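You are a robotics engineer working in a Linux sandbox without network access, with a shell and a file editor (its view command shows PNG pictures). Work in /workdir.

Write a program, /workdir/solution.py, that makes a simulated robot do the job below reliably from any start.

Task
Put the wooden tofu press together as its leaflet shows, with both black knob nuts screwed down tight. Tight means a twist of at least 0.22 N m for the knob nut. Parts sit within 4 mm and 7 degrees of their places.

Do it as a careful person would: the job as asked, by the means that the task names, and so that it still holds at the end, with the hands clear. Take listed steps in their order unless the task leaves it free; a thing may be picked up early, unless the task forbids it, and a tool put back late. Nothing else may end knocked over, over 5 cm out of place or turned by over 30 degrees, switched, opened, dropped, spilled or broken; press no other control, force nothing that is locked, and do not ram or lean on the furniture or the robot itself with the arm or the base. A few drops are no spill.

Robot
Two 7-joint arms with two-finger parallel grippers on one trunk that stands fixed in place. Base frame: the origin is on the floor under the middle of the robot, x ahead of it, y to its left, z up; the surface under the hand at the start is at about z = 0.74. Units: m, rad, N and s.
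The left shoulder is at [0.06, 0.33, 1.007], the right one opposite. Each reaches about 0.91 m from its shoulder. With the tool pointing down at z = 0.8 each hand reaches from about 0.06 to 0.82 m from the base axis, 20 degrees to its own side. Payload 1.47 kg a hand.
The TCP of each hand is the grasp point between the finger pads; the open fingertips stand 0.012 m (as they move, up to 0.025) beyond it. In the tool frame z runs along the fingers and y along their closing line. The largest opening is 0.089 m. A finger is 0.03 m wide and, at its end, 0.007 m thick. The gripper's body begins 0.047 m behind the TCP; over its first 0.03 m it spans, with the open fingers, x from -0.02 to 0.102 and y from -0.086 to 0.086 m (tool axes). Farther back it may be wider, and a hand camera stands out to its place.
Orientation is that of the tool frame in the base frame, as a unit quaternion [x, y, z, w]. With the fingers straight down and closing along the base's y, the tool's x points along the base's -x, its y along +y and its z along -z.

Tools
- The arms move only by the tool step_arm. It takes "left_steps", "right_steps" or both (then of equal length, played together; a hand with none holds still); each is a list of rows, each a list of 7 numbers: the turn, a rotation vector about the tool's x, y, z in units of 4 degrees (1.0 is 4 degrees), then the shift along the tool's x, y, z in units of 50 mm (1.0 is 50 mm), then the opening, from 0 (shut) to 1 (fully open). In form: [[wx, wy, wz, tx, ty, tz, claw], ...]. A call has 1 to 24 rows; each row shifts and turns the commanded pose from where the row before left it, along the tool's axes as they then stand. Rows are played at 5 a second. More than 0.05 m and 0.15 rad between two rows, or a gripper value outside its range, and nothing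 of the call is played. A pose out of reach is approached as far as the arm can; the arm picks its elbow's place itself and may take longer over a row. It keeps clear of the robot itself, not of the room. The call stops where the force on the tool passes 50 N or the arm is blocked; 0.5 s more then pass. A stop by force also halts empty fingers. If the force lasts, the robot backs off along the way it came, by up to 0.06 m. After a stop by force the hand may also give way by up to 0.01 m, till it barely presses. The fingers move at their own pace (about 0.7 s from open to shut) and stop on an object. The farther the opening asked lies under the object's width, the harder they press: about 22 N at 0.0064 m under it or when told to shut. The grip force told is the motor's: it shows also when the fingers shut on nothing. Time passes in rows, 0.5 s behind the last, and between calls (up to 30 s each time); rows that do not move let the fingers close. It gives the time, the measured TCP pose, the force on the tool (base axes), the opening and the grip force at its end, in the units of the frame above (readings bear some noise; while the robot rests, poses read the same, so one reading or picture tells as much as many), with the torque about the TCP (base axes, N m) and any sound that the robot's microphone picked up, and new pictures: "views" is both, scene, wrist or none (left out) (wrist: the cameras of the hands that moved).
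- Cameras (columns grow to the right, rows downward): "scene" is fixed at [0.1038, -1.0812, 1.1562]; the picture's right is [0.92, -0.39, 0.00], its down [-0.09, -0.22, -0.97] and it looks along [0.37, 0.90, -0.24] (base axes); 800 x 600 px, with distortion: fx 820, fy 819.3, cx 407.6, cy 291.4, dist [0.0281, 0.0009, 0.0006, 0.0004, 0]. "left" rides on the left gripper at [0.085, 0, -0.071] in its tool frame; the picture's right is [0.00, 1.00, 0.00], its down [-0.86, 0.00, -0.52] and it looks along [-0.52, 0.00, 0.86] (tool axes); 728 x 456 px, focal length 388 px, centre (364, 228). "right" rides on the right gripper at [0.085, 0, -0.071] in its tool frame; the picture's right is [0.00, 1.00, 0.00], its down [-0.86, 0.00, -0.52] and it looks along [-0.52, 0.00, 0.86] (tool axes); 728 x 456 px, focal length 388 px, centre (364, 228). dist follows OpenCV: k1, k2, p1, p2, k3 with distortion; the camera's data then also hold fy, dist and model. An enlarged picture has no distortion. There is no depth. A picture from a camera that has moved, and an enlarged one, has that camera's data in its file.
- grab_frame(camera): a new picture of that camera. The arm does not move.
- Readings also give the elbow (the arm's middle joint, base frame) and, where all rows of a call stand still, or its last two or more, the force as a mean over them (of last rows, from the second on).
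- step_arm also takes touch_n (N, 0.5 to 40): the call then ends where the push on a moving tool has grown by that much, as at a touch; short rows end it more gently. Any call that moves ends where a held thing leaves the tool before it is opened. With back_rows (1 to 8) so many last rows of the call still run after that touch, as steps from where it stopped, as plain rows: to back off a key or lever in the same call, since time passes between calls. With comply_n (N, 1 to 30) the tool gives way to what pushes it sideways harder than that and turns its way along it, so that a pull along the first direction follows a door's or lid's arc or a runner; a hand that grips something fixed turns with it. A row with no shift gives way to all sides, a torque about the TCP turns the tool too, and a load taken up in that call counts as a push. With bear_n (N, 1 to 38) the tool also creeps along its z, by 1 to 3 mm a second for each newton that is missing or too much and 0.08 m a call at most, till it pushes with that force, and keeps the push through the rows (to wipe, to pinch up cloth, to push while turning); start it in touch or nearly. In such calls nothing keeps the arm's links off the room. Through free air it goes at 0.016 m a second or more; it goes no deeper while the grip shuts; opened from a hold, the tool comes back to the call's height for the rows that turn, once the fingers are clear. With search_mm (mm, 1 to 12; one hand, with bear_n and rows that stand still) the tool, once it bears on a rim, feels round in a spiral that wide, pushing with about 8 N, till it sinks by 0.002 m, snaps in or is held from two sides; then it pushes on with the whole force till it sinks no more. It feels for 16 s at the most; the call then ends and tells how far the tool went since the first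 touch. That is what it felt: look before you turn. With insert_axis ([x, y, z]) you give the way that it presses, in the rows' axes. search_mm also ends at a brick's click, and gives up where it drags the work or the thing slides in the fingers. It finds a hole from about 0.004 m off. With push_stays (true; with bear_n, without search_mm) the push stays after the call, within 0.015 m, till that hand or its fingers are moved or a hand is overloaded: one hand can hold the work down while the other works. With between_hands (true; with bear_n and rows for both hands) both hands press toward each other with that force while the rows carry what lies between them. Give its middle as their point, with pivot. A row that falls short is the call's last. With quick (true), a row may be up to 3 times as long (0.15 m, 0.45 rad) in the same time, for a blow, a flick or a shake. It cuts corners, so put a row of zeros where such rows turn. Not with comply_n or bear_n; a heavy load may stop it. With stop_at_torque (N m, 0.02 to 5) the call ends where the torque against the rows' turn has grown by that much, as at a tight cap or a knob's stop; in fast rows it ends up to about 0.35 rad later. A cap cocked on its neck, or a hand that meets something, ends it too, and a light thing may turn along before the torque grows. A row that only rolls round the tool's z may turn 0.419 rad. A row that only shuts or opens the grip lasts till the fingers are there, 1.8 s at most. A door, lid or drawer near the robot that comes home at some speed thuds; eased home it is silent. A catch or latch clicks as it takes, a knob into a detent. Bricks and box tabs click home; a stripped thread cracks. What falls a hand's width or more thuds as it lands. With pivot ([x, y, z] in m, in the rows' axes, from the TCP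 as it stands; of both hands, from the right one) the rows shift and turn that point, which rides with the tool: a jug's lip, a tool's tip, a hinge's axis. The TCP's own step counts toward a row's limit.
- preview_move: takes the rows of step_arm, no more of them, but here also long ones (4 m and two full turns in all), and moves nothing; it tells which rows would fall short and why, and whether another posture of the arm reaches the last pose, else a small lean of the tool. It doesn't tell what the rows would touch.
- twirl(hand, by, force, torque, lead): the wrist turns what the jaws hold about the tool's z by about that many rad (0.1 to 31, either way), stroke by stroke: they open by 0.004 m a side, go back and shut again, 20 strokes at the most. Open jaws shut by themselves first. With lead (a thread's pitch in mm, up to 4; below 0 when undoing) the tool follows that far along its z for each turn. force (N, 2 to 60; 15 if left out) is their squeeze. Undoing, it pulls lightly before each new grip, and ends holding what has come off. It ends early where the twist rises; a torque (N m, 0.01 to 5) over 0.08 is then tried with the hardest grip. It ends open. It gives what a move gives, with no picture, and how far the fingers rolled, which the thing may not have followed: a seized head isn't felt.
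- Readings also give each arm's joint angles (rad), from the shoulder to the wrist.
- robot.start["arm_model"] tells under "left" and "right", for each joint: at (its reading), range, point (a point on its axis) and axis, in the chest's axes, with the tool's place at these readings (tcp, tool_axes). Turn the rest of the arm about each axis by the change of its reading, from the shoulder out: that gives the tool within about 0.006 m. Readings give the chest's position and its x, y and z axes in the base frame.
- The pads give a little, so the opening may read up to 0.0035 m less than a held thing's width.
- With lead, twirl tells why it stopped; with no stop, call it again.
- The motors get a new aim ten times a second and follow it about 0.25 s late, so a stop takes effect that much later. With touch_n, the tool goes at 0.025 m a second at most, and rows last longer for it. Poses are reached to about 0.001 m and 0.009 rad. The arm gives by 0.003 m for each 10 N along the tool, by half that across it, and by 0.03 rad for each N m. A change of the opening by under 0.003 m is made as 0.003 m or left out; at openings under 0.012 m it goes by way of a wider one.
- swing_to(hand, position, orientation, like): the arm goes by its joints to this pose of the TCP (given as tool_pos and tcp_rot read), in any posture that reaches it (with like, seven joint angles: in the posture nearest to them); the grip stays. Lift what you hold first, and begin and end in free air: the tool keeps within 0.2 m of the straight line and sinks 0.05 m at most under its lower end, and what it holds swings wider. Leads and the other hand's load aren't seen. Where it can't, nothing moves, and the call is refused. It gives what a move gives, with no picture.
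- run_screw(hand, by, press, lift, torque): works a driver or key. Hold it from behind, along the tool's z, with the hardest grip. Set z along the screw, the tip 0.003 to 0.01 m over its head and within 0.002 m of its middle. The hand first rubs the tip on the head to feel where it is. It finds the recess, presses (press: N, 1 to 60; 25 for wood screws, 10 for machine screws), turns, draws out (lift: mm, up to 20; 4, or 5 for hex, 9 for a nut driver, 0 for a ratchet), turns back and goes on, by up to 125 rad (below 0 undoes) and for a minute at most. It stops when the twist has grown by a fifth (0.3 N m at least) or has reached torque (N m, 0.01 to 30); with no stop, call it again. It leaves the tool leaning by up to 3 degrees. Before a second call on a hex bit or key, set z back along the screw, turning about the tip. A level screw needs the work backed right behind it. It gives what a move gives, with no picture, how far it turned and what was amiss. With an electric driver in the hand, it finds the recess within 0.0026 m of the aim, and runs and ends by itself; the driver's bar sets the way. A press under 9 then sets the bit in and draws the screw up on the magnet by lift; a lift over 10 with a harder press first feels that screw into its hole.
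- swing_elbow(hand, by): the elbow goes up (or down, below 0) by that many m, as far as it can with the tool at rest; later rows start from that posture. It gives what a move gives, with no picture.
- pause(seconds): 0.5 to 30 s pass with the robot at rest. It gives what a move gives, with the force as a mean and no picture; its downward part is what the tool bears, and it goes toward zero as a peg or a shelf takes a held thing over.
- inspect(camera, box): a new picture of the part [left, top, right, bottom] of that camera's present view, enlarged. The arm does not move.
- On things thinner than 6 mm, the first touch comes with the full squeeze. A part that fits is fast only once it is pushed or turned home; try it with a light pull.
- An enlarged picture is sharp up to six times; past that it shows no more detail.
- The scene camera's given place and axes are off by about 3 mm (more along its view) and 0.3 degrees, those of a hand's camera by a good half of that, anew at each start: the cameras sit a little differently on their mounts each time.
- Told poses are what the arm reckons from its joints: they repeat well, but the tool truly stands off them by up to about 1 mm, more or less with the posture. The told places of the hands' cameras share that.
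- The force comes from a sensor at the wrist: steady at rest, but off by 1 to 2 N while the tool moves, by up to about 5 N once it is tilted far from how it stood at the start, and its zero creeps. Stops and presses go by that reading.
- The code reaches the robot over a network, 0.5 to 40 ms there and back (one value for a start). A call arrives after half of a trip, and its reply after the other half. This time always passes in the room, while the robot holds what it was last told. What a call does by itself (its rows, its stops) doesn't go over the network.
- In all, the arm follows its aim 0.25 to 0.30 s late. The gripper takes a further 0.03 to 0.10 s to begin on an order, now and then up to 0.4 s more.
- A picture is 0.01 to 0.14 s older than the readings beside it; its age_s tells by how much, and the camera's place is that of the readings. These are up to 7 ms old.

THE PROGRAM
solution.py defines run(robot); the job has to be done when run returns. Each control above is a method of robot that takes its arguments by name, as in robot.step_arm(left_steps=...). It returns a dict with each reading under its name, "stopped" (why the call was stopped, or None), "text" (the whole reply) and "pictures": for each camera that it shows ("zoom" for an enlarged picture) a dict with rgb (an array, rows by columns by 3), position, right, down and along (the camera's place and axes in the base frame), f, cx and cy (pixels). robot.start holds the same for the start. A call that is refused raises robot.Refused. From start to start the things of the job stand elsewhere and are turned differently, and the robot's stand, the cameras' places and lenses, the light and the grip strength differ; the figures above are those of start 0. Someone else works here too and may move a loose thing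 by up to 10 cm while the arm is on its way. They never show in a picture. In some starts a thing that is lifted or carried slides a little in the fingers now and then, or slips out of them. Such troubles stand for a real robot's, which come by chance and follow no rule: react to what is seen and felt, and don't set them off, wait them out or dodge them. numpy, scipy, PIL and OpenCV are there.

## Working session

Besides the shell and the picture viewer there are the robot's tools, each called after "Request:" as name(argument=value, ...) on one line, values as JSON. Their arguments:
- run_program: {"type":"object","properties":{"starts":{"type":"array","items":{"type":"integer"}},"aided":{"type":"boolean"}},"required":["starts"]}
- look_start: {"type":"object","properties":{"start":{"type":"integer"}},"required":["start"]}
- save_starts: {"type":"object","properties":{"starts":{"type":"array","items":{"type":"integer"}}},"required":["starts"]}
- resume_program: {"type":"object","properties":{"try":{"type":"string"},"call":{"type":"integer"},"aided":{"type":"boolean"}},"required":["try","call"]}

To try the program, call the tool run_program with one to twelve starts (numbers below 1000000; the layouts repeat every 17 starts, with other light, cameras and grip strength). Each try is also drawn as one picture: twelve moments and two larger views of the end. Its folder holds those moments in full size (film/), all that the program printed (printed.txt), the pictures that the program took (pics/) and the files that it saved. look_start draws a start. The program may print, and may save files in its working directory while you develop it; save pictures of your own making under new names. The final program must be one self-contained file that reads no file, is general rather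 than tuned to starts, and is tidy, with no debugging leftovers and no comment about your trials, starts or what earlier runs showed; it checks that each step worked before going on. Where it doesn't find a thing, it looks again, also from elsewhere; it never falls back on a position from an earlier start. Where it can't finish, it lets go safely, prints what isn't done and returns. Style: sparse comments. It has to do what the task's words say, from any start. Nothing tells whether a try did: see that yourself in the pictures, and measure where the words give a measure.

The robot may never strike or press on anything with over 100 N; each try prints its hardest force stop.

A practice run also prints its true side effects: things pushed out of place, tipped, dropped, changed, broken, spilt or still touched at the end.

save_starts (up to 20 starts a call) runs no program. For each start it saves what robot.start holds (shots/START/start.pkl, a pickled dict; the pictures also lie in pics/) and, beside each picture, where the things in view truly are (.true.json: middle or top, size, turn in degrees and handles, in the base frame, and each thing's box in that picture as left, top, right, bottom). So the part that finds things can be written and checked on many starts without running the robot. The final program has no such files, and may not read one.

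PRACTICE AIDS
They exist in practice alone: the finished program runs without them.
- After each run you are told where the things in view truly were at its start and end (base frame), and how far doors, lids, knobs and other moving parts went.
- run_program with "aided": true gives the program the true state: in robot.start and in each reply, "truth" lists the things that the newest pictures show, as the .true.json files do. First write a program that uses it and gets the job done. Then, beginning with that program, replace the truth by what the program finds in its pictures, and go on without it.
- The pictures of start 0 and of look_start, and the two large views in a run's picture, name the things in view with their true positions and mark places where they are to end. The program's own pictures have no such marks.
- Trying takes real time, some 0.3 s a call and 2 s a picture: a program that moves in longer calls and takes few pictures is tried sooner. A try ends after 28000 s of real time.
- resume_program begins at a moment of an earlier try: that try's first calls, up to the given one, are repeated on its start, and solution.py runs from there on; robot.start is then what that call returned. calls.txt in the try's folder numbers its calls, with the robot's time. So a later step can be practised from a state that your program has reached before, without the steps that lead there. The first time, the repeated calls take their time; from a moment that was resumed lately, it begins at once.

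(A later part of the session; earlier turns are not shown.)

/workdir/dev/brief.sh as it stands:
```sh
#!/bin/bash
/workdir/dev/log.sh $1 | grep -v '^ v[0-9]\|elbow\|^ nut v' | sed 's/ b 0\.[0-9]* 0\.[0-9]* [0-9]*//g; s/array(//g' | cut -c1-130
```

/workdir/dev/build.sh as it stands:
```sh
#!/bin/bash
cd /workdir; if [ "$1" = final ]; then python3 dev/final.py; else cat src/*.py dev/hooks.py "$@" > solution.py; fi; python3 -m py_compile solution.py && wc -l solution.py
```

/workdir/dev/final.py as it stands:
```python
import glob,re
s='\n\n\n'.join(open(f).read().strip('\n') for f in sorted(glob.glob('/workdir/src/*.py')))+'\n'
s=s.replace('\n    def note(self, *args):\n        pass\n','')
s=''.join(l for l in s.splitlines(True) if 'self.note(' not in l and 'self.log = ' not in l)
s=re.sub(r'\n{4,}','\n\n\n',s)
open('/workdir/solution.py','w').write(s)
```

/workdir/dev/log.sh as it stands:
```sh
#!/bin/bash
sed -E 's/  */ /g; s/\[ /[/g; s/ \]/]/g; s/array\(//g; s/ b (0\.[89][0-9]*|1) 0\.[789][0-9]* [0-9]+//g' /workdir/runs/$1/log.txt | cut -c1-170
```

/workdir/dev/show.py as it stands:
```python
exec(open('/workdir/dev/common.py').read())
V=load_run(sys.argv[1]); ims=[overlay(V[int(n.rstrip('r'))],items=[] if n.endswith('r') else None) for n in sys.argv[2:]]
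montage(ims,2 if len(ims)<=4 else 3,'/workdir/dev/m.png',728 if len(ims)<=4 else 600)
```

```bash
cd /workdir; cat runs/065_start73/printed.txt | head -40; dev/brief.sh 065_start73 | head -150
```

```text
 lay where neither hand could take it
Trouble: the side board lay where neither hand could take it
Trouble: the side board lay where neither hand could take it
Trouble: one side board is missing
Trouble: one side board is missing
Trouble: one side board is missing
Trouble: one side board is missing
Trouble: one side board is missing
Trouble: one side board is missing
Trouble: one side board is missing
Trouble: one side board is missing
Trouble: one side board is missing
Trouble: one side board is missing
Not done: 1 side board to put in, 2 end board to put in, 1 lid to put in, 1 pressing block
 h 0.72 h 0.9
@87
PLAN drain board [443.96 364.99 749.] 0 left cost 2.9 tilt 0 lean 0 tip [22. 0. 11.]
 refined v12 drain board 0.95 [0.43 -0.09 -0.01] gap 0.0507 F23.1 side 0.81 [0.4 -1.3 0.6]
 IN drai0 v16 0.93 n356 [0.1 -0.3 -1.6] [-0.2 0.1 0.]
@119
PLAN side board [645.87 340.94 779.] 0 left cost 0.7 tilt 10 lean 0 tip [-14. 0. 38.]
 refined v17 side board 0.96 [-0.71 -0.02 -0.06] gap 0.012 F22.9
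Trouble: INJECTED side board at [657. 312. 902.]
 refined v22 end board -0.02 [-0.15 -3.45 0.15]
 doubt end board -0.0
 refined v23 end board 0.43 [-0.02 -1.91 0.1]
 doubt end board 0.4 h 0.57 h 0.89
 spots side board (0.7, 621.0, 315.0, 778.0) (0.56, 620.0, 297.0, 845.0) (0.55, 613.0, 385.0, 840.0) (0.4, 657.0, 312.0, 760.0)
 located v27 side board 0.92 ([626., 312., 776.]), [-0. , -0.82, 0.57]))
 spots end board (0.54, 595.0, 392.0, 795.0) (0.42, 591.0, 292.0, 802.0) (0.69, 594.0, 392.0, 774.0) (0.57, 591.0, 292.0, 774.0) (
 located v30 end board 0.84 ([597., 393., 776.]), [-0.02, 0.14, 0.99]))
 spots end board (0.44, 589.0, 294.0, 796.0) (0.22, 610.0, 306.0, 891.0) (0.21, 548.0, 255.0, 863.0) (0.57, 591.0, 292.0, 774.0) (
 located v33 end board 0.70 ([593., 292., 775.]), [0.01, -0.13, 0.99]))
 located v35 end board 0.70 ([593., 292., 775.]), [-0. , -0.14, 0.99]))
 located v38 end board 0.79 ([593., 293., 775.]), [-0. , -0.14, 0.99]))
 located v40 end board 0.71 ([587., 292., 776.]), [0.03, -0.14, 0.99]))
@280
PLAN side board [625.6 312.42 775.51] aside None
 drag left [630.0, 318.4, 812.3] 15.0 [8.7, -49.2, 0.0]
Trouble: the side board lay where neither hand could take it h 0.59 h 0.83
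 spots side board (0.65, 624.0, 309.0, 787.0) (0.63, 632.0, 271.0, 843.0) (0.62, 598.0, 336.0, 836.0) (0.4, 657.0, 312.0, 760.0) (
 located v48 side board 1.01 ([624., 307., 775.]), [0. , -0.83, 0.55]))
@346
PLAN side board [624.27 307.46 775.34] aside None
 drag left [628.7, 309.3, 812.2] 15.0 [4.3, -24.6, 0.0]
Trouble: the side board lay where neither hand could take it h 0.61 h 0.84
 spots side board (0.68, 628.0, 305.0, 781.0) (0.55, 642.0, 329.0, 843.0) (0.54, 637.0, 269.0, 845.0) (0.4, 634.0, 263.0, 760.0) (
 located v56 side board 1.01 ([624., 305., 775.]), [0. , -0.84, 0.55]))
@412
PLAN side board [623.72 304.76 775.42] aside None
 drag left [628.1, 306.5, 812.3] 15.0 [4.3, -24.6, 0.0]
Trouble: the side board lay where neither hand could take it h 0.61 h 0.89
 spots side board (0.65, 624.0, 300.0, 783.0) (0.54, 602.0, 256.0, 823.0) (0.51, 628.0, 325.0, 839.0) (0.4, 629.0, 283.0, 760.0) (
 located v64 side board 1.01 ([623., 301., 775.]), [0. , -0.83, 0.55]))
@479
PLAN side board [623.22 301.47 775.43] aside None
 drag left [627.6, 303.2, 812.3] 15.0 [4.3, -24.6, 0.0]
Trouble: the side board lay where neither hand could take it
 refined v69 knob nut 0.73 [0.03 -0.46 -0.24]
 doubt knob nut 0.7 h 0.58 h 0.83
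 spots side board (0.65, 621.0, 303.0, 793.0) (0.61, 631.0, 270.0, 844.0) (0.61, 597.0, 338.0, 838.0) (0.4, 628.0, 280.0, 760.0) (
 located v73 side board 1.02 ([623., 301., 775.]), [0. , -0.84, 0.55]))
@550
PLAN side board [623. 301.44 775.06] aside None
 drag left [627.4, 303.1, 811.9] 15.0 [4.3, -24.6, 0.0]
Trouble: the side board lay where neither hand could take it h 0.64 h 0.85
 spots side board (0.66, 628.0, 303.0, 791.0) (0.54, 644.0, 327.0, 844.0) (0.53, 634.0, 265.0, 843.0) (0.4, 628.0, 277.0, 760.0) (
 located v81 side board 0.53 ([624., 303., 783.]), [0.09, -0.71, -0.7]))
 located v83 side board 0.57 ([628., 301., 791.]), [0. , -0.59, -0.81]))
@633
PLAN side board [693.94 339.81 779.] 0 left cost 0.7 tilt 10 lean 0 tip [-14. 0. 38.]
 refined v84 side board 0.97 [-4.03 2.28 -0.34] gap 0.012 F22.7 side 0.79 [3. -3.5 -0.5]
 IN side0 v88 0.92 n137 [-0.6 -0.2 0.9] [-0.3 0.7 -0.1]
@666
Trouble: one side board is missing h 0.66 h 0.89
 IN side0 v93 0.63 n383 [-0.2 0.2 0.7] [0.3 0. -0.1]
 spots side board (0.67, 625.0, 300.0, 781.0) (0.54, 600.0, 258.0, 826.0) (0.4, 628.0, 277.0, 760.0) (0.4, 627.0, 277.0, 760.0)
 located v96 side board 0.67 ([625., 301., 774.]), [0.01, -0.78, 0.63]))
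 located v98 side board 0.57 ([637., 302., 795.]), [0.01, -0.26, -0.96]))
@736
Trouble: one side board is missing h 0.56 h 0.83
 IN side0 v103 0.66 n384 [-0.2 0.2 0.4] [0.4 0.5 -0.1]
 spots side board (0.65, 617.0, 303.0, 797.0) (0.61, 630.0, 264.0, 844.0) (0.61, 594.0, 341.0, 840.0) (0.4, 628.0, 277.0, 760.0) (
 located v106 side board 0.69 ([624., 301., 774.]), [0.01, -0.78, 0.63]))
 located v108 side board 0.65 ([626., 301., 780.]), [0. , -0.7 , 0.71]))
@808
Trouble: one side board is missing h 0.66 h 0.84
 IN side0 v113 0.63 n386 [-0.2 0.2 0.7] [0.3 0.1 -0.1]
 spots side board (0.67, 628.0, 304.0, 791.0) (0.52, 636.0, 268.0, 845.0) (0.4, 628.0, 277.0, 760.0) (0.4, 627.0, 277.0, 760.0)
 located v116 side board 0.63 ([626., 301., 775.]), [-0. , -0.7 , 0.71]))
 located v118 side board 0.65 ([625., 301., 779.]), [-0. , -0.72, -0.69]))
@875
Trouble: one side board is missing h 0.65 h 0.9
 IN side0 v123 0.63 n387 [-0.2 0.2 0.7] [0.3 -0. -0.1]
 spots side board (0.67, 624.0, 303.0, 789.0) (0.55, 600.0, 254.0, 827.0) (0.4, 628.0, 277.0, 760.0) (0.4, 627.0, 277.0, 760.0)
 located v126 side board 0.68 ([625., 301., 773.]), [0. , -0.78, 0.63]))
 located v128 side board 0.65 ([626., 301., 780.]), [0.01, -0.7 , 0.71]))
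@946
Trouble: one side board is missing h 0.55 h 0.83
 IN side0 v133 0.68 n380 [-0.2 0.3 1.] [0.2 -0.1 -0.1]
 spots side board (0.65, 621.0, 304.0, 792.0) (0.62, 596.0, 338.0, 835.0) (0.61, 630.0, 267.0, 844.0) (0.4, 628.0, 277.0, 760.0) (
 located v136 side board 0.68 ([624., 301., 787.]), [-0. , -0.76, 0.65]))
 located v138 side board 0.47 ([632., 301., 793.]), [0.01, -0.43, -0.9]))
@1013
Trouble: one side board is missing h 0.67 h 0.85
 IN side0 v143 0.66 n384 [-0.3 0.3 0.9] [0.2 -0.4 -0.1]
 spots side board (0.66, 626.0, 304.0, 784.0) (0.5, 634.0, 266.0, 846.0) (0.47, 642.0, 329.0, 845.0) (0.4, 628.0, 277.0, 760.0) (0
 located v146 side board 0.64 ([626., 301., 780.]), [0. , -0.7 , 0.72]))
 located v148 side board 0.63 ([626., 301., 780.]), [0. , -0.7 , 0.72]))
@1082
Trouble: one side board is missing h 0.67 h 0.9
 IN side0 v153 0.64 n385 [-0.2 0.2 0.8] [0.3 -0. -0.1]
 spots side board (0.67, 627.0, 300.0, 783.0) (0.55, 600.0, 257.0, 826.0) (0.4, 628.0, 277.0, 760.0) (0.4, 627.0, 277.0, 760.0)
 located v156 side board 0.67 ([626., 301., 776.]), [-0.01, -0.71, -0.7]))
 located v158 side board 0.64 ([626., 301., 780.]), [0. , -0.7 , 0.72]))
@1152
Trouble: one side board is missing h 0.58 h 0.84
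 IN side0 v163 0.65 n382 [-0.2 0.2 0.7] [0.3 -0.1 -0.1]
 spots side board (0.65, 622.0, 303.0, 789.0) (0.62, 632.0, 271.0, 842.0) (0.62, 597.0, 338.0, 833.0) (0.4, 628.0, 277.0, 760.0) (
 located v166 side board 0.69 ([624., 301., 787.]), [-0.01, -0.76, 0.65]))
 located v168 side board 0.47 ([632., 301., 793.]), [0. , -0.43, -0.9]))
@1218
Trouble: one side board is missing h 0.66 h 0.86
 IN side0 v173 0.64 n384 [-0.2 0.3 0.7] [0.3 0.1 -0.1]
 spots side board (0.66, 627.0, 304.0, 784.0) (0.51, 637.0, 266.0, 843.0) (0.46, 646.0, 330.0, 846.0) (0.4, 628.0, 277.0, 760.0) (
 located v176 side board 0.66 ([625., 301., 775.]), [0. , -0.71, -0.7]))
 located v178 side board 0.68 ([625., 301., 773.]), [0. , -0.78, 0.63]))
@1289
Trouble: one side board is missing
Not done: 1 side board to put in, 2 end board to put in, 1 lid to put in, 1 pressing block to put in, 2 sleeve to put in, 1 cross 
```

```bash
cd /workdir; cat src/h_job.py
```

```text
# ---------------------------------------------------------------- the job

FINDING_ORDER = (BAR, DRAIN, SIDE, END, LID, SLEEVE, BLOCK, NUT)
OUTLOOKS = (((0.52, 0.24), (0.78, 0.24)), ((0.46, 0.13), (0.72, 0.33)), ((0.48, 0.35), (0.74, 0.13)))
WATCHED = np.array([0.68, 0.06, TABLE + 0.1])
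ATTEMPTS, FAIR_COST = 30, 30


class Job:
    def __init__(self, robot):
        self.robot, self.hands = robot, [Hand(robot, side) for side in ('left', 'right')]
        self.scene, self.avoided, self.outlooks = Scene(), [], itertools.cycle(OUTLOOKS)
        self.surveyed, self.lost = False, []

    # moving about and looking

    def travel(self, hand, goal, opening=None):
        for other in self.hands:
            if other is not hand and not other.parked:
                self.park(other)
        hand.parked = False
        up, across, down = best_way(hand, goal, opening, self.scene.heights(hand.load))
        hand.follow(up, 3)
        hand.straighten()
        hand.opening = opening or hand.opening
        hand.follow(across, 3)
        hand.straighten()
        hand.follow(down, 2, **({'touch_n': GUARD} if goal[2, 3] < TABLE + 0.25 else {}))

    def park(self, hand):
        hand.parked = True
        self.travel(hand, hand.watching(WATCHED), WIDEST)
        hand.parked = True

    def look_at(self, point, earlier=()):
        """A close picture of the point, from another side than the earlier pictures."""
        heights, options = self.scene.heights(), []
        ways = itertools.product(self.hands, (0.24, 0.3), (0, 15, 30, 45), (0, -1, 1, -2, 2))
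        for hand, distance, tilt, roll in ways:
            T = hand.facing(point, distance, tilt * DEG, roll)
            eye = apply(T, MOUNT[:3, 3])
            hidden = any(shape.hides(apply(inv(S), eye), apply(inv(S), [point + 0.03 * unit(eye - point)]), 0)[0]
                         for shape, S in self.scene.shapes())
            cost = (0.3 * hand.strain(T) + 3 * heights.cost(apply(T, hand_shape(WIDEST, WIDEST).skin)) + 10 * distance
                    + 8 * (1 - unit(eye - point)[2]) + 0.5 * hand.parked + 3 * hidden
                    + sum(3 * np.exp(-np.square(norm(eye - view.camera[:3, 3]) / 0.08)) for view in earlier))
            options.append((cost, hand, T))
        cost, hand, T = min(options, key=lambda option: option[0])
        if cost == np.inf:
            raise Trouble('no place to look from')
        self.travel(hand, T, WIDEST)
        return hand.look()

    def look_round(self, point, count, earlier=()):
        views = list(earlier)
        for _ in range(count):
            views.append(self.look_at(point, views))
        return views

    def overview(self):
        views, places = [], next(self.outlooks)
        for hand in self.hands:
            for x, y in places:
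                self.travel(hand, hand.facing(np.array([x, 0.03 + y * hand.outward, TABLE]), 0.42, 31 * DEG), WIDEST)
                views.append(hand.look())
        return views

    def survey(self):
        for hand in self.hands:
            hand.go(hand.within_reach(shifted(hand.T, max(1.06 - hand.T[2, 3], 0) * Z)))
        views = self.overview()
        for hand in self.hands:
            hand.table_tint = table_tint([view for view in views if view.hand is hand])
        scene = self.scene = Scene()
        scene.base = Thing(BASE, scene.candidates(BASE, views)[0][1])
        scene.things.append(scene.base)
        for hand in self.hands[::-1]:
            for roll in (-135, -45, 45, 135):
                poses = [hand.facing(apply(scene.base.T, 0.02 * Z), 0.31, tilt * DEG, roll * DEG)
                         for tilt in range(0, 45, 5)]
                self.travel(hand, min(poses, key=hand.strain))
                views.append(hand.look())
            scene.base.T = calibrate(hand, views[-4:], scene.base.T)
        scene.find_leaflet(views)
        for _ in range(2):
            for kind in FINDING_ORDER:
                self.find_laid_out(kind, views)
            if all(len(scene.of(kind)) == kind.count for kind in STEPS):
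                break
            views += self.overview()
        scene.find_holders(views)
        scene.map_table(views)
        self.surveyed = True

    def find_laid_out(self, kind, views):
        scene = self.scene
        for merit, T in scene.candidates(kind, views) if len(scene.of(kind)) < kind.count else ():
            thing = Thing(kind, T)
            if len(scene.of(kind)) == kind.count or scene.collides(thing, T):
                continue
            if FAINT < merit < SURE:
                views.append(self.look_at(thing.middle))
                merit, thing.T = scene.refined(thing, views[-1:], T)
            if merit > LIKELY:
                scene.things.append(thing)

    def find_again(self, kind, views, last):
        """Looks for a part that may lie anyhow, where the pictures suggest it and where it was last."""
        scene, visited, best = self.scene, [], (0.0, None)
        spots = scene.spots(kind, views) + [(0.4, np.r_[point[:2], TABLE + 0.02]) for point in last]
        self.note('spots', kind.name, *[(round(float(s), 2), *(p * 1e3).round().tolist()) for s, p in spots])
        for _, spot in sorted(spots, key=first, reverse=True):
            if best[0] > CERTAIN or len(visited) > 3 or any(norm((spot - other)[:2]) < 0.06 for other in visited):
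                continue
            visited.append(spot)
            close = self.look_round(spot, 3)
            merit, T = scene.locate(kind, close, spot)
            self.note('located', kind, merit, T)
            if merit > FAINT and (merit < CERTAIN or norm(apply(T, kind.middle) - spot) > 0.06):
                spot = apply(T, kind.middle)
                merit, T = scene.locate(kind, self.look_round(spot, 2, close), spot)
                self.note('located', kind, merit, T)
            best = max(best, (merit, T), key=first)
        if best[0] < LIKELY or best[0] < SURE - 0.05 and not scene.on_base(apply(best[1], kind.middle)):
            return False
        scene.things.append(Thing(kind, best[1], found=True))
        scene.things[-1].seat = scene.seat_of(kind, best[1])
        return True

    def refresh(self):
        """Looks over the whole table again."""
        scene = self.scene
        self.lost += [thing for thing in scene.things if thing.lost]
        scene.things = [thing for thing in scene.things if not thing.lost]
        views = self.overview()
        try:
            scene.follow_press(views)
        except Trouble:
            self.find_press(views)
        for thing in [thing for thing in scene.parts() if thing.seat is None and not thing.found]:
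            merit, _ = scene.refined(thing, views, thing.T)
            if merit < SURE:
                merit, _ = scene.refined(thing, [self.look_at(thing.middle)], thing.T)
                self.note('doubt', thing.kind.name, merit)
            if merit < LIKELY:
                scene.things.remove(thing)
                self.lost.append(thing)
        scene.find_holders(views)
        self.check(self.look_round(apply(scene.base.T, 0.04 * Z), 1))
        for kind in STEPS:
            last = [thing.middle for thing in self.lost if thing.kind is kind][-kind.count:]
            while len(scene.of(kind)) < kind.count and self.find_again(kind, views, last):
                pass

    def find_press(self, views):
        scene = self.scene
        T = Scene().candidates(BASE, views)[0][1]
        scene.move_base(min((T @ twin for twin in BASE.twins), key=lambda T: apart(T, scene.base.T)[1]))
        scene.follow_press(self.look_round(scene.base.middle, 2))

    # taking and placing

    def take(self, thing, plan):
        scene, hand, grip, name = self.scene, plan.hand, plan.grip, thing.kind.name
        grasp = leaned(plan.start @ grip.T, plan.lean)
        self.travel(hand, hand.within_reach(shifted(grasp, 2 * LIFT * plan.way)), grip.gap)
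        merit, T = scene.refined(thing, [hand.look()], plan.start)
        there = merit > LIKELY and np.less(apart(T, plan.start), (8 * MM, 8 * DEG)).all()
        if not there and not thing.found:
            thing.lost = True
            raise Lost(f'the {name} is not where it was seen')
        thing.T, thing.found = T if there else plan.start, False
        grasp = leaned(thing.T @ grip.T, plan.lean)
        hand.go(shifted(grasp, LIFT * plan.way))
        if hand.feel(grasp[:3, 3] - hand.T[:3, 3], step=3 * MM) and apart(hand.T, grasp)[0] > 3 * MM:
            thing.lost = True
            raise Trouble(f'the fingers met something above the {name}')
        if not hand.close_on(grip.width):
            thing.lost = True
            hand.open(grip.gap)
            raise Trouble(f'the fingers did not close on the {name}')
        held = inv(hand.T) @ thing.T
        slid = (apply(held, thing.kind.middle) - apply(inv(grip.T), thing.kind.middle)) * (1, 0, 1)
        hand.load, hand.grip, thing.seat = thing, grip._replace(T=inv(shifted(inv(grip.T), slid))), None
        self.note('gripped', hand, slid)
        hand.play(between(hand.T, shifted(hand.T, LIFT * way_up(grasp)), 8 * MM))

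    def side_views(self, hand, base):
        """The load as the parked hand sees it, in the tool's frame. The base, which stands at base, lines both up."""
        scene, other = self.scene, next(other for other in self.hands if other is not hand)
        body = (hand_shape(hand.grip.width, hand.grip.width), hand.T)
        press, members = scene.press()
        view = other.zoom_on(apply(base, BASE.shape.skin))
        found = fit(press, base, [view], scene.shapes(*members) + [body], [3 * MM] * 3 + [0.002] * 3, scan=2)
        self.note('side', found, base)
        if found.score < LIKELY:
            return []
        view = other.zoom_on(apply(hand.load.T, hand.load.kind.shape.skin)).moved(base @ inv(found.T))
        view.fingers = Group([(shape, inv(view.tool) @ T) for shape, T in scene.shapes(hand.load) + [body]])
        return [view.moved(inv(hand.T))]

    def held_pose(self, hand, views):
        """Where the load sits in the hand, by views in the tool's frame. It can slide and turn between the pads."""
        shape, taken = hand.load.kind.shape, inv(hand.grip.T)
        across = np.abs(taken[1, :3]) > 0.7
        loose = np.r_[np.where(across, MM, 6 * MM), np.where(across, 0.1, 0.008)]
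        fits = [fit(shape, taken, views, (), loose, reaches, 3) for reaches in ((), (4, 2))]
        fits.append(fit(shape, taken, views, (), loose, (), 3, shifted(taken, -4 * MM * hand.T[2, :3])))
        best = best_of(fits)
        if best.score < 0.8:
            slips = [(8 * MM * x, 0, 8 * MM * z, 0, 0.15 * k, 0)
                     for x in range(-2, 3) for z in range(4) for k in range(-11, 12)]
            whole = views[:1] + [view for view in views if view.hand is not hand]
            rough = sorted((fit(shape, nudge(slip) @ taken, whole, (), loose) for slip in slips), key=weight)
            slipped = [fit(shape, found.T, views, (), loose, (2,), 3) for found in rough[-6:]]
            best = max([best] + [found for found in slipped if found.score > best.score + 0.06], key=weight)
        self.note('held', hand, fits, best, taken)
        if best.score > LIKELY and np.less(apart(best.T, taken), (0.015, 0.2)).all():
            return best.T
        hand.grip = hand.grip._replace(T=inv(best.T if best.score > LIKELY else taken))
        raise Trouble(f'the {hand.load.kind.name} sits askew in the fingers')

    def seat_seen(self, view, kind, place):
        """The place on the base as this picture shows it."""
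        scene = self.scene
        base = scene.follow_press([view])
        if kind is not BLOCK:
            return base @ place
        lid = scene.of(LID)[0]
        T = base @ inv(scene.base.T) @ lid.T
        peg = scene.fit(lid, [view], T, (2 * MM, 2 * MM, MM, 0.005, 0.005, 0.02), scan=2)
        return shifted(base @ place, apply(peg.T, 0.05 * Z) - apply(T, 0.05 * Z))

    def aim(self, hand, place, offset, attempt):
        """Brings the load just over its place. Gives how it sits in the hand, and that place."""
        scene, thing, kind = self.scene, hand.load, hand.load.kind
        over = shifted(scene.base.T @ place @ hand.grip.T, (kind.mouth + HOVER) * Z)
        heights, skin = scene.heights(thing), hand.skin()
        asides = [hand.within_reach(shifted(over, 9 * MM * (x * over[:3, 0] + y * over[:3, 1]) * (1, 1, 0) + z * Z))
                  for z in (8 * MM, 20 * MM) for x in (-1, 1) for y in (-1, 1)]
        self.travel(hand, sorted(asides, key=lambda T: heights.cost(apply(T, skin)))[attempt % 2])
        view = hand.look()
        thing.T = hand.T @ inv(hand.grip.T)
        earlier = [v.moved(inv(hand.T)) for v in (view, *hand.close_ups(view))]
        if kind not in (SLEEVE, NUT):  # from the side, these don't stand out
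            earlier += self.side_views(hand, scene.follow_press([view]))
        for look in range(4):
            view = hand.look() if look else view
            held = self.held_pose(hand, earlier + [view.moved(inv(hand.T))] * look) if look < 2 else held
            thing.T = hand.T @ held
            seat = self.seat_seen(view, kind, place)
            if kind.folds > 2:
                seat = swung(seat, seat[:3, 3], Z * spin_of(thing.T[:3, :3] @ seat[:3, :3].T))
            goal = shifted(seat, (kind.mouth + HOVER) * seat[:3, 2] * np.sign(seat[2, 2]) + offset)
            miss = norm((apply(goal, kind.shape.skin) - apply(thing.T, kind.shape.skin))[:, :2], axis=1).max()
            self.note('miss', miss * 1e3)
            if miss > 0.6 * MM:
                hand.go(goal @ inv(held))
            if look and miss < 1.5 * MM:
                break
        return held, seat

    def lower(self, hand, held, seat):
        """Lowers the load, gently where it meets the press. Gives None once it is in, else where it landed."""
        kind, free = hand.load.kind, (hand.force, hand.torque)

        def left():
            return apply(hand.T @ held, kind.middle)[2] - apply(seat, kind.middle)[2]

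        def sink(to, force, step):
            return left() > to and hand.feel((to - left()) * Z, force, step)

        stopped = sink(kind.mouth + 3 * MM, 4, 2.5 * MM) or sink(kind.mouth - 3.5 * MM, 2.5, 0.6 * MM)
        self.note('mouth', left() * 1e3, stopped)
        if stopped and left() > kind.mouth + 4 * MM:
            return np.zeros(3)
        if stopped and left() > kind.home:
            hand.play([shifted(hand.T, -2 * MM * Z)] * 4)
            force, torque = hand.force - free[0], hand.torque - free[1]
            below = (apply(hand.T @ held, kind.shape.skin)[:, 2].min() - hand.T[2, 3]) * Z
            lever = np.cross(Z, torque - np.cross(below, force)) / max(force[2], 1)
            landed = apply(inv(hand.T @ held), hand.T[:3, 3] + lever + below)
            allowed = min(0.25 / (norm(lever) + 1e-6), 7) - force[2]
            self.note('landed', left() * 1e3, force, landed * 1e3, allowed)
            shaky = kind is END or force[2] > 1.5 and allowed < 1
            if shaky or sink(kind.mouth - 3.5 * MM, max(allowed, 2.5), 0.5 * MM):
                return None if left() < kind.home else landed
        if kind in (END, BAR):  # these slide the last bit by themselves
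            sink(kind.home - 7 * MM, 6, 3 * MM)
        elif not sink(3 * MM, 6, 3 * MM) or not sink(3 * MM, 10, MM):
            sink(-3.5 * MM, 4, MM)
        self.note('down', left() * 1e3)
        return None if left() < kind.home else np.zeros(3)

    def insert(self, hand, place):
        """Lowers the load into its place on the base and lets go."""
        thing, kind, offset = hand.load, hand.load.kind, np.zeros(3)
        for attempt in range(7):
            held, seat = self.aim(hand, place, offset, attempt)
            hover = hand.T
            landed = self.lower(hand, held, seat)
            if landed is None:
                hand.release()
                thing.T = self.scene.base.T @ place
                return
            missed = (apply(hand.T @ held, kind.middle) - apply(seat, kind.middle)) * (1, 1, 0)
            rim = np.sign(landed) * (np.abs(landed) > kind.rim) * (1, 1, 0)
            if rim.any():
                offset = (offset + missed) / 2 - seat[:3, :3] @ rim * 1.1 * MM
            else:
                offset = seat[:3, :3] @ turn(Z * (attempt * 2.4)) @ Y * 1.2 * MM * (attempt > 0)
            self.note('retry', offset * 1e3)
            hand.go(shifted(hand.T, (hover[2, 3] - hand.T[2, 3]) * Z))
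        raise Trouble(f'the {kind.name} does not go in')

    def check(self, views, new=None):
        """Makes sure that the new part sits in its place, and the boards too as long as they stand open."""
        scene = self.scene
        boards = [] if scene.seated(BAR) else scene.seated(SIDE) + scene.seated(END)
        things = dict.fromkeys([new] * bool(new) + boards)
        for thing in [thing for thing, found in scene.misplaced(things, views) if thing is new or found.seen > 30]:
            for _, found in scene.misplaced([thing], self.look_round(thing.middle, 2)):
                stuck = found.score > 0.65
                thing.seat, thing.T, thing.found, thing.lost = None, found.T, stuck, not stuck
                raise Lost(f'the {thing.kind.name} does not sit in its place')

    def put_down(self, hand, goal):
        """Stands the load on the table."""
        thing = hand.load
        self.travel(hand, hand.within_reach(shifted(goal @ hand.grip.T, LIFT * Z)))
        view = hand.look()
        with suppress(Trouble):
            views = [v.moved(inv(hand.T)) for v in (view, *hand.close_ups(view))]
            hand.grip = hand.grip._replace(T=inv(self.held_pose(hand, views)))
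        hand.go(shifted(goal @ hand.grip.T, HOVER * Z))
        hand.feel(-2 * HOVER * Z, 2.5, MM)
        self.note('stood', lowest(thing.kind, hand.T @ inv(hand.grip.T)) * 1e3 - 740)
        hand.release()
        thing.T = fallen(thing.kind, goal)

    def put_away(self, hand):
        """Frees the hand by standing its load on a free place."""
        thing, grip, kind = hand.load, hand.grip, hand.load.kind
        heights, skin = self.scene.heights(thing), hand_shape(grip.width, grip.gap).skin
        for rests in ([np.eye(4)], kind.tipped, [squared(kind, hand.T @ inv(grip.T), np.pi)]):
            goals = self.scene.stop_overs(thing, [rest @ twin for rest in rests for twin in kind.twins[:4]])
            costs = [hand.strain(T @ grip.T) + heights.cost(apply(T @ grip.T, skin)) for T in goals]
            if min(costs, default=np.inf) < np.inf:
                return self.put_down(hand, goals[np.argmin(costs)])
        raise Trouble(f'no free place for the {kind.name}')

    def plan(self, thing, T, stages, bound):
        """The first move of a chain that takes the thing from T through one pose of each stage."""
        kind, goals, heights = thing.kind, stages[0], self.scene.heights(thing)
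        rise = LIFT if stages[1:] else kind.mouth + HOVER
        for _ in range(3):
            plan = best_plan(kind, T, goals, rise, heights, self.hands, self.avoided, bound)
            if plan is None or not stages[1:] or self.plan(thing, fallen(kind, plan.goal), stages[1:], bound):
                return plan
            goals = [G for G in goals if np.greater(apart(G, plan.goal), (0.1, 40 * DEG)).any()]
        return None

    def detour(self, thing):
        """The first move of a part that goes to its seat by way of the table."""
        scene, kind = self.scene, thing.kind
        free = scene.free_seats(kind) if thing.seat is None else [thing.seat]
        seats = [T for k in free for T in scene.seat_poses(kind, k)]
        upright, tipped, as_is = (scene.stop_overs(thing, rests) for rests in
                                  ([np.eye(4)], kind.tipped, [squared(kind, thing.T, np.pi)]))
        chains = [[upright], [tipped], [tipped, upright], [as_is], [as_is, upright], [as_is, tipped],
                  [as_is, tipped, upright]]
        tries = itertools.product((FAIR_COST, np.inf), chains)
        return next(filter(None, (self.plan(thing, thing.T, chain + [seats], bound) for bound, chain in tries)), None)

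    def set_aside(self, thing):
        """Stands a part on the table. One that can't be gripped is drawn clear, or what boxes it in is taken out."""
        scene, plan, drag = self.scene, self.detour(thing), None
        if not plan and thing.seat is None:
            drag = best_drag(thing, scene.heights(thing), scene.bare, self.hands)
        built = [other for other in scene.parts() if other is not thing and scene.on_base(other.middle)]
        seen_before = sum(other.kind is thing.kind and norm(other.middle - thing.middle) < 0.02 for other in self.lost)
        if not plan and built and thing in scene.strays() and seen_before > 2 * bool(drag):
            thing, plan, drag = built[-1], self.detour(built[-1]), None
        self.note('plan', thing, 'aside', plan)
        if plan:
            return self.move(thing, plan, lambda: self.put_down(plan.hand, plan.goal))
        thing.lost = True
        if drag:
            self.drag(thing, *drag)
        raise Trouble(f'the {thing.kind.name} lay where neither hand could take it')

    def drag(self, thing, hand, T, by):
        self.note('drag', hand.side, T[:3, 3] * 1e3, np.arccos(-T[2, 2]) / DEG, by * 1e3)
        self.travel(hand, hand.within_reach(shifted(T, LIFT * Z)), MM)
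        hand.go(shifted(T, HOVER * Z))
        if hand.feel(-2 * HOVER * Z, 2.5, MM):
            hand.play(between(hand.T, shifted(hand.T, by), 4 * MM), bear_n=5)
            thing.T = shifted(thing.T, by)
        hand.rise(LIFT)

    def move(self, thing, plan, leave):
        """Takes the part and leaves it in the given way. A grip that fails is avoided from then on."""
        try:
            self.take(thing, plan)
            leave()
        except Trouble as trouble:
            if not isinstance(trouble, Lost):
                self.avoided.append((plan.hand, (plan.goal if plan.hand.load else plan.start) @ plan.grip.T))
            raise

    def install(self, kind):
        """Puts one part of that kind in, or makes a move that has to come before that."""
        scene, strays = self.scene, self.scene.strays()
        in_the_way = [thing for thing in strays if thing.kind is not kind] + scene.seated(END) * (kind is SIDE)
        if in_the_way:
            return self.set_aside(max(in_the_way, key=lambda thing: thing.middle[2]))
        plans = {(thing, k): self.plan(thing, thing.T, [scene.seat_poses(kind, k)], FAIR_COST)
                 for thing in scene.of(kind) if thing.seat is None for k in scene.free_seats(kind)}
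        if not plans:
            raise Trouble(f'one {kind.name} is missing')
        costs = {pair: plan.cost if plan else FAIR_COST for pair, plan in plans.items()}
        totals = {(thing, k): sum(costs[other, j] for other, j in costs if (other is thing) == (j == k))
                  for thing, k in costs}
        thing, k = min(costs, key=lambda pair: (pair[0] not in strays, not pair[0].found, totals[pair], costs[pair]))
        plan = plans[thing, k]
        if not plan:
            return self.set_aside(thing)
        self.note('plan', thing, k, plan)
        place = inv(scene.base.T) @ plan.goal
        self.move(thing, plan, lambda: self.insert(plan.hand, place))
        thing.seat = k
        self.check([plan.hand.look()], thing)

    # screwing down

    def tighten(self, nut):
        scene = self.scene
        scene.follow_press([self.look_at(apply(scene.base.T, 0.04 * Z))])
        wrench = Wrench(nut.T, scene.base.T[2, 3] + BAR_TOP * MM, scene.heights(nut), self.hands)
        hand, turned, hardest = wrench.hand, 0, []
        self.note('strokes', hand.side, np.arccos(-wrench.grip.T[2, 2]) / DEG, wrench.low / DEG, wrench.high / DEG)
        self.travel(hand, shifted(wrench.at(wrench.high), LIFT * Z), wrench.grip.gap)
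        for stroke in range(70):
            seen = scene.follow_nut(nut, hand.look(), wrench.T)
            self.note('nut', seen, wrench.T, turned)
            if seen.score < LIKELY or turned > 10 * 2 * np.pi:
                break
            scene.move_base(shifted(scene.base.T, seen.T[:3, 3] - nut.T[:3, 3]))
            wrench.T = nut.T = flat_pose(*seen.T[:2, 3], yaw_of(seen.T), seen.T[2, 3])
            start = wrench.high + 0.1 - (wrench.high + 0.1 - yaw_of(wrench.T)) % (SIXTH / 2)
            if not stroke:
                hand.go(shifted(wrench.at(start), LIFT * Z))
                if hand.feel(-LIFT * Z) and apart(hand.T, wrench.at(start))[0] > 3 * MM:
                    break
            wrench.swing(start)
            twist, slipped = wrench.stroke()
            self.note('stroke', twist, slipped, wrench)
            turned += start - wrench.angle
            if twist > (TIGHT / 2 if slipped else UTMOST):
                hardest.append(twist)
            if sum(twist > TIGHT for twist in hardest) > 1 or len(hardest) > 4:
                nut.tight = max(hardest) > TIGHT and wrench.T[2, 3] < wrench.bottom + 3 * MM
                break
            wrench.swing(wrench.high)
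        hand.rise(LIFT)
        if not nut.tight:
            self.check([hand.look()], nut)
            raise Trouble('the knob nut did not get tight')

    # the whole job

    def assemble(self):
        scene = self.scene
        for _ in range(40):
            if scene.wanting():
                self.install(scene.wanting()[0])
        if scene.wanting():
            raise Trouble(f'the {scene.wanting()[0].name} is not in yet')
        for nut in scene.of(NUT):
            if not nut.tight:
                self.tighten(nut)

    def free_hands(self):
        for hand in self.hands:
            if hand.load:
                try:
                    hand.rise(LIFT)
                    self.put_away(hand)
                except Trouble:
                    if hand.load:
                        hand.load.lost = True
                        hand.feel(-0.3 * Z, 3)
                        hand.release()
            if hand.T[2, 3] < TABLE + 0.2:
                hand.open(max(hand.opening, hand.gap + 2 * PLAY))
                hand.rise(TABLE + 0.2 - hand.T[2, 3])
            if abs(hand.joints[2]) > 1.2 and hand.T[2, 3] > TABLE + 0.17:
                hand.swing_to(hand.watching(WATCHED))

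    def work(self):
        faults = (Trouble, self.robot.Refused)
        for _ in range(ATTEMPTS):
            try:
                if self.surveyed:
                    self.refresh()
                else:
                    self.survey()
                self.assemble()
                break
            except faults as trouble:
                print(f'Trouble: {trouble}')
                with suppress(*faults):
                    self.free_hands()
        for hand in self.hands:
            with suppress(*faults):
                self.park(hand)
        self.report()

    def report(self):
        scene = self.scene
        left = [f'{kind.count - len(scene.seated(kind))} {kind.name} to put in' for kind in scene.wanting()]
        loose = NUT.count - sum(nut.tight for nut in scene.of(NUT))
        if loose:
            left.append(f'{loose} knob nut to tighten')
        print('Not done: ' + ', '.join(left) if left else 'The press is together and both knob nuts are tight.')

    def note(self, *args):
        pass


def run(robot):
    Job(robot).work()
```

```bash
cd /workdir; ls runs/065_start73 | head; python3 dev/show.py 065_start73 46r 47r 48r 96r; cat src/f_plan.py | sed -n 1,400p
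```

```text
calls.txt
film
film.png
held.pkl
joints.txt
log.txt
pics
printed.txt
snaps.pkl
solution.py

# ---------------------------------------------------------------- planning grips and ways

MAP = Grid(0.1, 1.1, -0.75, 0.8)
MARGINS = ((2, 2), (4, 3), (8, 4), (14, 5))  # mm sideways and downward
MARGIN_COSTS = np.array([np.inf, 5, 1.6, 0.5, 0])
CLUTTER_HEIGHT, HOVER, PLAY = 34 * MM, 10 * MM, 6 * MM
SIXTH, HANDY = np.pi / 3, np.array([0.55, 0.03, TABLE])
Grip = namedtuple('Grip', 'T width gap cost')
Plan = namedtuple('Plan', 'cost hand grip start lean way goal')


class Heights:
    """How high things stand on each place of the table, grown by each of the margins."""

    def __init__(self, shapes, clutter):
        self.top = np.full(MAP.size, TABLE, np.float32)
        for corners in sorted((apply(T, c) for shape, T in shapes for c in shape.corners), key=lambda c: c[:, 2].max()):
            MAP.fill(self.top, corners, corners[:, 2].max())
        self.grown = np.stack([cv2.dilate(self.top, cv2.getStructuringElement(cv2.MORPH_ELLIPSE, (wide + 1,) * 2))
                               + high * MM for wide, high in MARGINS], -1)
        self.clutter = TABLE + CLUTTER_HEIGHT * clutter

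    def cost(self, points):
        """How tight the room is round the points; infinite where they would hit something."""
        cells = MAP.cells(points)
        clear = (points[..., 2, None] > self.grown[cells]).all(-2).sum(-1)
        return MARGIN_COSTS[clear] + 4 * (points[..., 2] < self.clutter[cells]).any(-1)

    def air_under(self, points):
        """How far the points are from resting on something."""
        cells = MAP.cells(points)
        under = np.maximum(self.grown[(*cells, 1)] - MARGINS[1][1] * MM, self.clutter[cells])
        return max((points[:, 2] - under).min(), TABLE - points[:, 2].min())

    def touching(self, points):
        """The share of the points that something stands up against."""
        return (points[:, 2] < self.grown[(*MAP.cells(points), 0)]).mean()

    def room(self):
        """How far each place is from anything that stands on the table."""
        return ndimage.distance_transform_edt((self.top < TABLE + MM) & (self.clutter < TABLE + MM)) * MAP.step

    def lack(self, points, margin):
        """How far the points would have to rise to be clear."""
        cells = MAP.cells(points)
        return (np.maximum(self.grown[(*cells, margin)], self.clutter[cells] * (margin == -1)) - points[:, 2]).max()


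@lru_cache(None)
def grips(kind):
    """Ways to take a part: the tool's pose in the part's axes, and how poor a hold that is."""
    pad = np.array(list(itertools.product(np.arange(-14, 15, 2), [0], np.arange(-33, 0, 2)))) * MM
    ends = kind.middle + kind.half * np.array(list(itertools.product((-1, 1), repeat=3)))
    found = []
    for pinch, sign, entry, way in itertools.product(kind.pinches, (-1, 1), (X, Y, Z), (-1, 1)):
        if entry @ pinch or (sign < 0 and kind.folds > 1 and not pinch[2]):
            continue
        width, side = round(2 * kind.half @ pinch, 4), np.abs(np.cross(pinch, entry))
        face = kind.half * (1 - pinch) + pinch
        if kind.folds > 2:
            face[:2] = np.where(pinch[:2], 1, (2.5 if kind.round else 4.5) * MM)
        deepest, room = 2 * kind.half @ entry, face @ side
        depths = [d * MM for d in (7, 10, 13, 18, 24, 32) if d * MM < deepest + 2 * MM]
        shifts = [0] + [k * s * MM for s in (6, 14, 22, 32, 46, 60) for k in (1, -1) if s * MM < room + 4 * MM]
        sinks = [(tilt, depth, depth) for tilt in np.arange(-55, 56, 5) * DEG for depth in depths]
        if deepest < 20 * MM:  # only a corner of the pads finds room on a thin part
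            sinks += [(tilt, deepest - spare - 15 * MM * abs(np.sin(tilt)), deepest - spare)
                      for tilt in np.arange(-55, 56, 5) * DEG for spare in (2.3 * MM, 4.3 * MM) if abs(tilt) > 0.1]
        for (tilt, depth, bite), shift in itertools.product(sinks, shifts):
            ahead = way * entry * np.cos(tilt) + side * np.sin(tilt)
            R = np.stack([np.cross(sign * pinch, ahead), sign * pinch, ahead], 1)
            tip = way * entry * (depth - deepest / 2) + side * shift
            touched = (np.abs(tip + pad @ R.T) <= face).all(1)
            if touched.sum() < 8:
                continue
            patch = pad[touched]
            centre = patch.mean(0)
            T = pose(kind.middle + tip - finger_tip(width) * ahead, R)
            unseen = max(((ends - T[:3, 3]) @ R[:, 0]).max() - 0.078, 0)
            cost = (np.square(6 * MM / norm(patch - centre, axis=1).mean()) + np.square(centre[0] / (7 * MM))
                    + np.square((tip + R @ centre) @ side / (55 * MM)) + np.square(9 * MM / bite)
                    + min(unseen / (3 * MM), 6))
            found.append(Grip(T, width, min(width + 2 * PLAY, WIDEST), cost))
    return found


def leaned(T, lean):
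    """The tool's pose leaned sideways about its fingertips."""
    return swung(T, apply(T, 0.02 * Z), unit(np.cross(T[:3, 1], Z)) * lean)


def way_up(T):
    """The steepest direction along the pads."""
    return unit(Z - T[..., 2, 1, None] * T[..., :3, 1])


def way_in(kind, grip, T, heights):
    """A direction from which the open hand gets to pose T without meeting the part, or None."""
    shape, skin = hand_shape(grip.width, grip.gap), apply(inv(grip.T), kind.shape.skin)
    for way in (way_up(T), -T[:3, 2]):
        backs = np.outer(np.arange(0, 2 * LIFT, 5 * MM), way)
        if not any(shape.holds(skin - back @ T[:3, :3], 1.5 * MM) for back in backs):
            if heights.cost(apply(T, shape.skin) + backs[::2, None]).max() < np.inf:
                return way
    return None


def best_plan(kind, T, goals, rise, heights, hands, avoided, bound=np.inf):
    """The best grip that takes a part from pose T to one of the goals, coming down on that from so high."""
    if not goals:
        return None
    choices = grips(kind)
    G, own = np.array([g.T for g in choices]), np.array([g.cost for g in choices])
    starts = np.array([T @ twin for twin in kind.twins])
    goals, best = np.array(goals), Plan(bound, *[None] * 6)

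    def strains(hand, poses, up):
        high = poses.copy()
        high[..., :3, 3] += up
        cost = np.maximum(hand.strain(poses), hand.strain(high)) + np.square(poses[..., 2, 1] / 0.4)
        for other, failed in avoided:
            near = norm(poses[..., :3, 3] - failed[:3, 3], axis=-1) < 0.04
            cost += 3 * ((other is hand) & near & ((poses[..., :3, :3] * failed[:3, :3]).sum((-1, -2)) > 2.85))
        return cost

    def cheapest(costs, poses, skin, most):
        found, left = (most, None), np.flatnonzero(costs < most)
        for least, k in sorted(zip(costs[left] + heights.cost(spread(poses[left], skin[::23])), left)):
            if least >= found[0]:
                break
            found = min(found, (costs[k] + heights.cost(apply(poses[k], skin)), k), key=first)
        return found

    usable = np.flatnonzero(((starts[:, 2, :3] @ G[:, :3, 2].T).min(0) < -np.cos(STEEPEST))
                            & ((goals[:, 2, :3] @ G[:, :3, 2].T).min(0) < -np.cos(STEEPEST)))
    if not len(usable):
        return None
    taking, leaving = starts @ G[usable, None], goals @ G[usable, None]
    for hand in hands:
        leave = strains(hand, leaving, rise * Z)
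        for lean, extra in ((0, 0), (4, 3), (-4, 3), (7, 5), (-7, 5), (10, 12), (-10, 12)):
            if extra >= best.cost:
                break
            tilt = Rotation.from_rotvec(unit(np.cross(taking[..., :3, 1], Z)).reshape(-1, 3) * lean * DEG)
            tilt = tilt.as_matrix().reshape(taking.shape[:2] + (3, 3))
            poses = taking.copy()
            poses[..., :3, :3] = tilt @ taking[..., :3, :3]
            poses[..., :3, 3] += 0.02 * (taking[..., :3, 2] - poses[..., :3, 2])
            take = strains(hand, poses, LIFT * way_up(poses)) + extra
            least = own[usable] + take.min(1) + leave.min(1)
            for i in np.argsort(least):
                if least[i] >= best.cost:
                    break
                grip = choices[usable[i]]
                shape = hand_shape(grip.width, grip.gap)
                there, a = cheapest(take[i], poses[i], shape.skin, best.cost - grip.cost - leave[i].min())
                if a is None:
                    continue
                here, b = cheapest(leave[i], leaving[i], shape.skin, best.cost - grip.cost - there)
                way = None if b is None else way_in(kind, grip, poses[i, a], heights)
                if way is not None:
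                    best = Plan(grip.cost + there + here, hand, grip, starts[a], lean * DEG, way, goals[b])
    return best if best.hand else None


def best_drag(thing, heights, bare, hands):
    """Hand, pose and level shift for closed fingertips that draw a part by its top to where it has more room."""
    skin, tips = apply(thing.T, thing.kind.shape.skin), hand_shape(0, 0).skin
    top = max(skin[np.argsort(norm((skin - thing.middle)[:, :2], axis=1))[:12]], key=lambda point: point[2])
    room, best = np.minimum(heights.room(), 0.03), (np.inf, None)
    for angle, length in itertools.product(range(0, 360, 20), (0.025, 0.05, 0.08)):
        by = turn(Z * angle * DEG) @ X * length
        cells = MAP.cells(skin + by)
        touching = [heights.touching(skin + s * by + 5 * MM * Z) for s in np.linspace(0, 1, 5)]
        if not bare[cells].all() or max(touching) > touching[0] + 0.01:
            continue
        crowded = 20 * norm((top + by - HANDY)[:2]) - 300 * (room[cells].mean() + room[cells].min())
        for hand, tilt, roll in itertools.product(hands, (0, 15, 30, 45), np.arange(-2, 2.1, 0.5)):
            R = hand.facing(top, 0, tilt * DEG, roll)[:3, :3]
            points = tips @ R.T
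            T = pose(top - points[points[:, 2] < points[:, 2].min() + 1.5 * MM].mean(0), R)
            cost = crowded + max(hand.strain(T), hand.strain(shifted(T, by + LIFT * Z)))
            if cost < best[0]:
                cost += max(heights.cost(points + T[:3, 3] + s * by) for s in (0, 0.5, 1))
                best = min(best, (cost, (hand, T, by)), key=first)
    return best[1]


def best_strokes(T, heights, hands):
    """Hand and grip for turning the nut at T, and the angles about its rod between which that hand can go."""
    angles, best = np.arange(24) * 15, (np.inf, None)
    for grip in grips(NUT):
        tip = apply(grip.T, finger_tip(grip.width) * Z)
        if grip.T[1, 1] < 0.9 or grip.T[2, 2] > -np.cos(41 * DEG) or abs(tip[0]) > MM or grip.cost > best[0]:
            continue
        poses = np.array([T @ about(Z, angle) @ grip.T for angle in angles])
        room = [heights.cost(apply(P, hand_shape(grip.width, grip.gap).skin)) for P in poses]
        for hand, sixths in itertools.product(hands, (1, 2, 3, 4)):
            costs = hand.strain(poses) + room
            worst = np.max([np.roll(costs, -k) for k in range(4 * sixths + 1)], 0) + grip.cost + 4 / sixths
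            if worst.min() < best[0]:
                low = yaw_of(T) + angles[worst.argmin()] * DEG
                best = (worst.min(), (hand, grip, low, low + sixths * SIXTH))
    if best[1] is None:
        raise Trouble('neither hand can turn the knob nut')
    return best[1]


def best_way(hand, goal, opening, heights):
    """Up, across and down to goal, as low as leaves room for the hand and its load."""
    skin = hand.skin(opening)
    low, best = max(hand.T[2, 3], goal[2, 3]), (np.inf, None)
    for inward in (0, 0.07, 0.15):
        height = low
        while height + inward / 2 < min(best[0], 1.25):
            across = hand.crossing(goal, height, inward)
            lack = max(heights.lack(apply(T, skin), -1) for T in across) + 12 * MM
            if lack > MM:
                height += max(min(lack, 0.04), 5 * MM)
                continue
            up, down = ([hand.within_reach(shifted(T, z * Z)) for z in np.arange(0.01, height - T[2, 3], 0.01)]
                        for T in (hand.T, goal))
            if all(heights.lack(apply(T, skin), 0) < 0 for T in down[2:]):
                close = any(heights.lack(apply(T, skin), 0) > 0 for T in up[2:])
                way = [up + across[:1], across[1:], down[::-1] + [goal]]
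                best = min(best, (height + inward / 2 + 0.1 * close, way), key=first)
            break
    if best[1] is None:
        raise Trouble(f'no free way for the {hand.side} hand')
    return best[1]
```

View /workdir/dev/m.png

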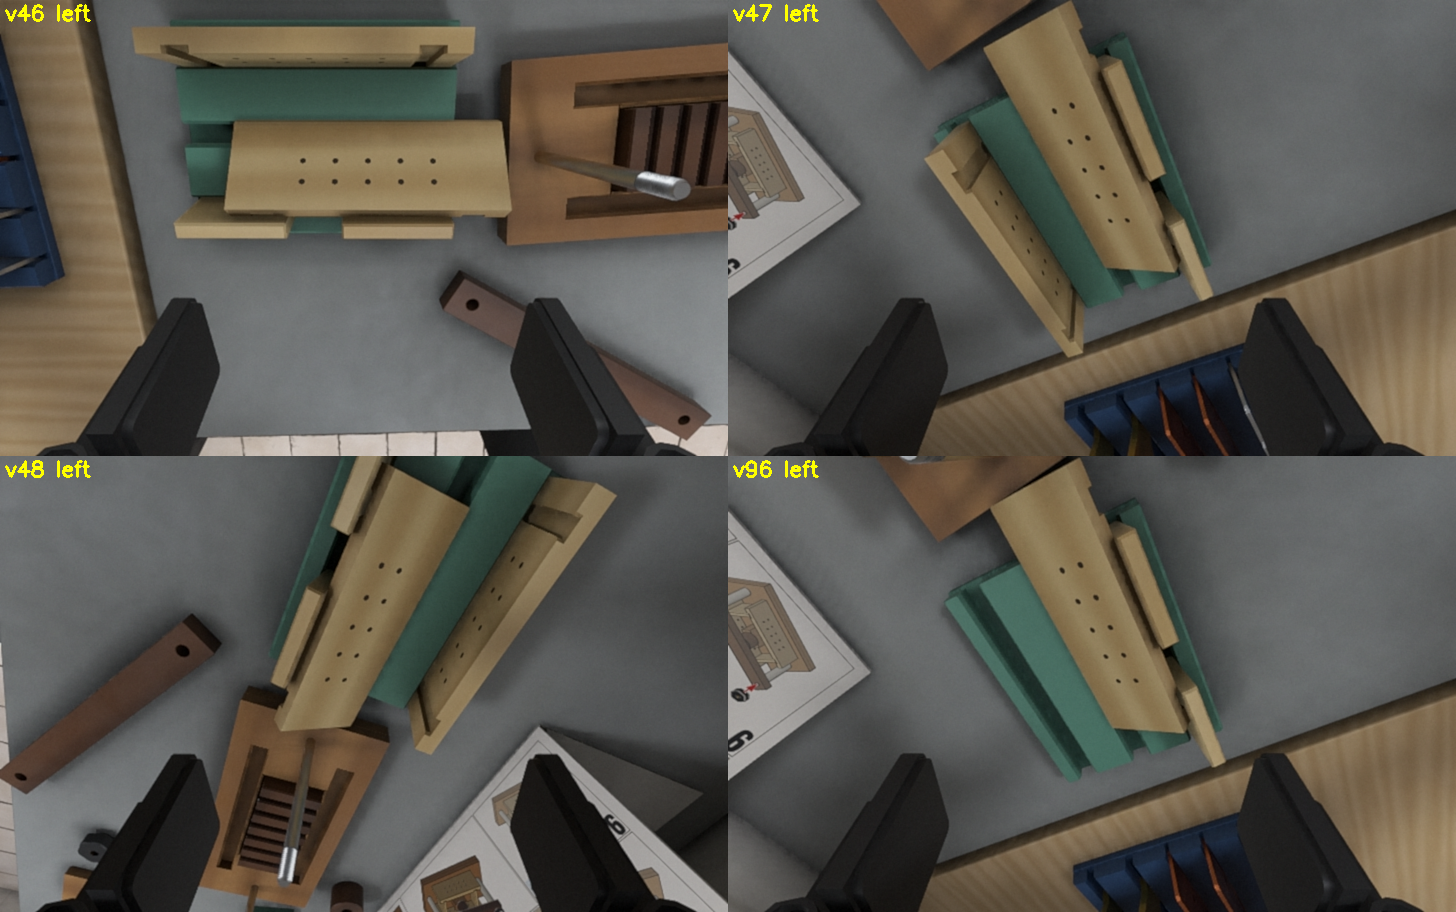

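```bash
cd /workdir; dev/build.sh final; grep -n "note\|INJECT\|pickle\|open(" solution.py | head; head -40 solution.py; cp solution.py old/final_v7.py
```

```text
2192 solution.py
979:    def open(self, opening):
985:        self.open(width - 14 * MM)
993:        self.open(self.grip.gap)
1679:        hand.open(self.grip.gap)
1858:            hand.open(grip.gap)
2158:                hand.open(max(hand.opening, hand.gap + 2 * PLAY))
"""Puts the wooden tofu press together as its leaflet shows and tightens both knob nuts."""
import copy
import itertools
from collections import namedtuple
from contextlib import suppress
from functools import lru_cache

import cv2
import numpy as np
from scipy import fft, ndimage
from scipy.optimize import least_squares
from scipy.spatial import ConvexHull
from scipy.spatial.transform import Rotation

MM = 1e-3
DEG = np.pi / 180
TABLE = 0.74
X, Y, Z = np.eye(3)
norm = np.linalg.norm


class Trouble(Exception):
    pass


class Lost(Trouble):
    """A part has fallen or is not where it was seen."""


# ---------------------------------------------------------------- poses

def turn(vector):
    return cv2.Rodrigues(np.asarray(vector, float))[0]


def turn_vector(R):
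    return Rotation.from_matrix(R).as_rotvec()


def pose(p=(0, 0, 0), R=np.eye(3)):
```

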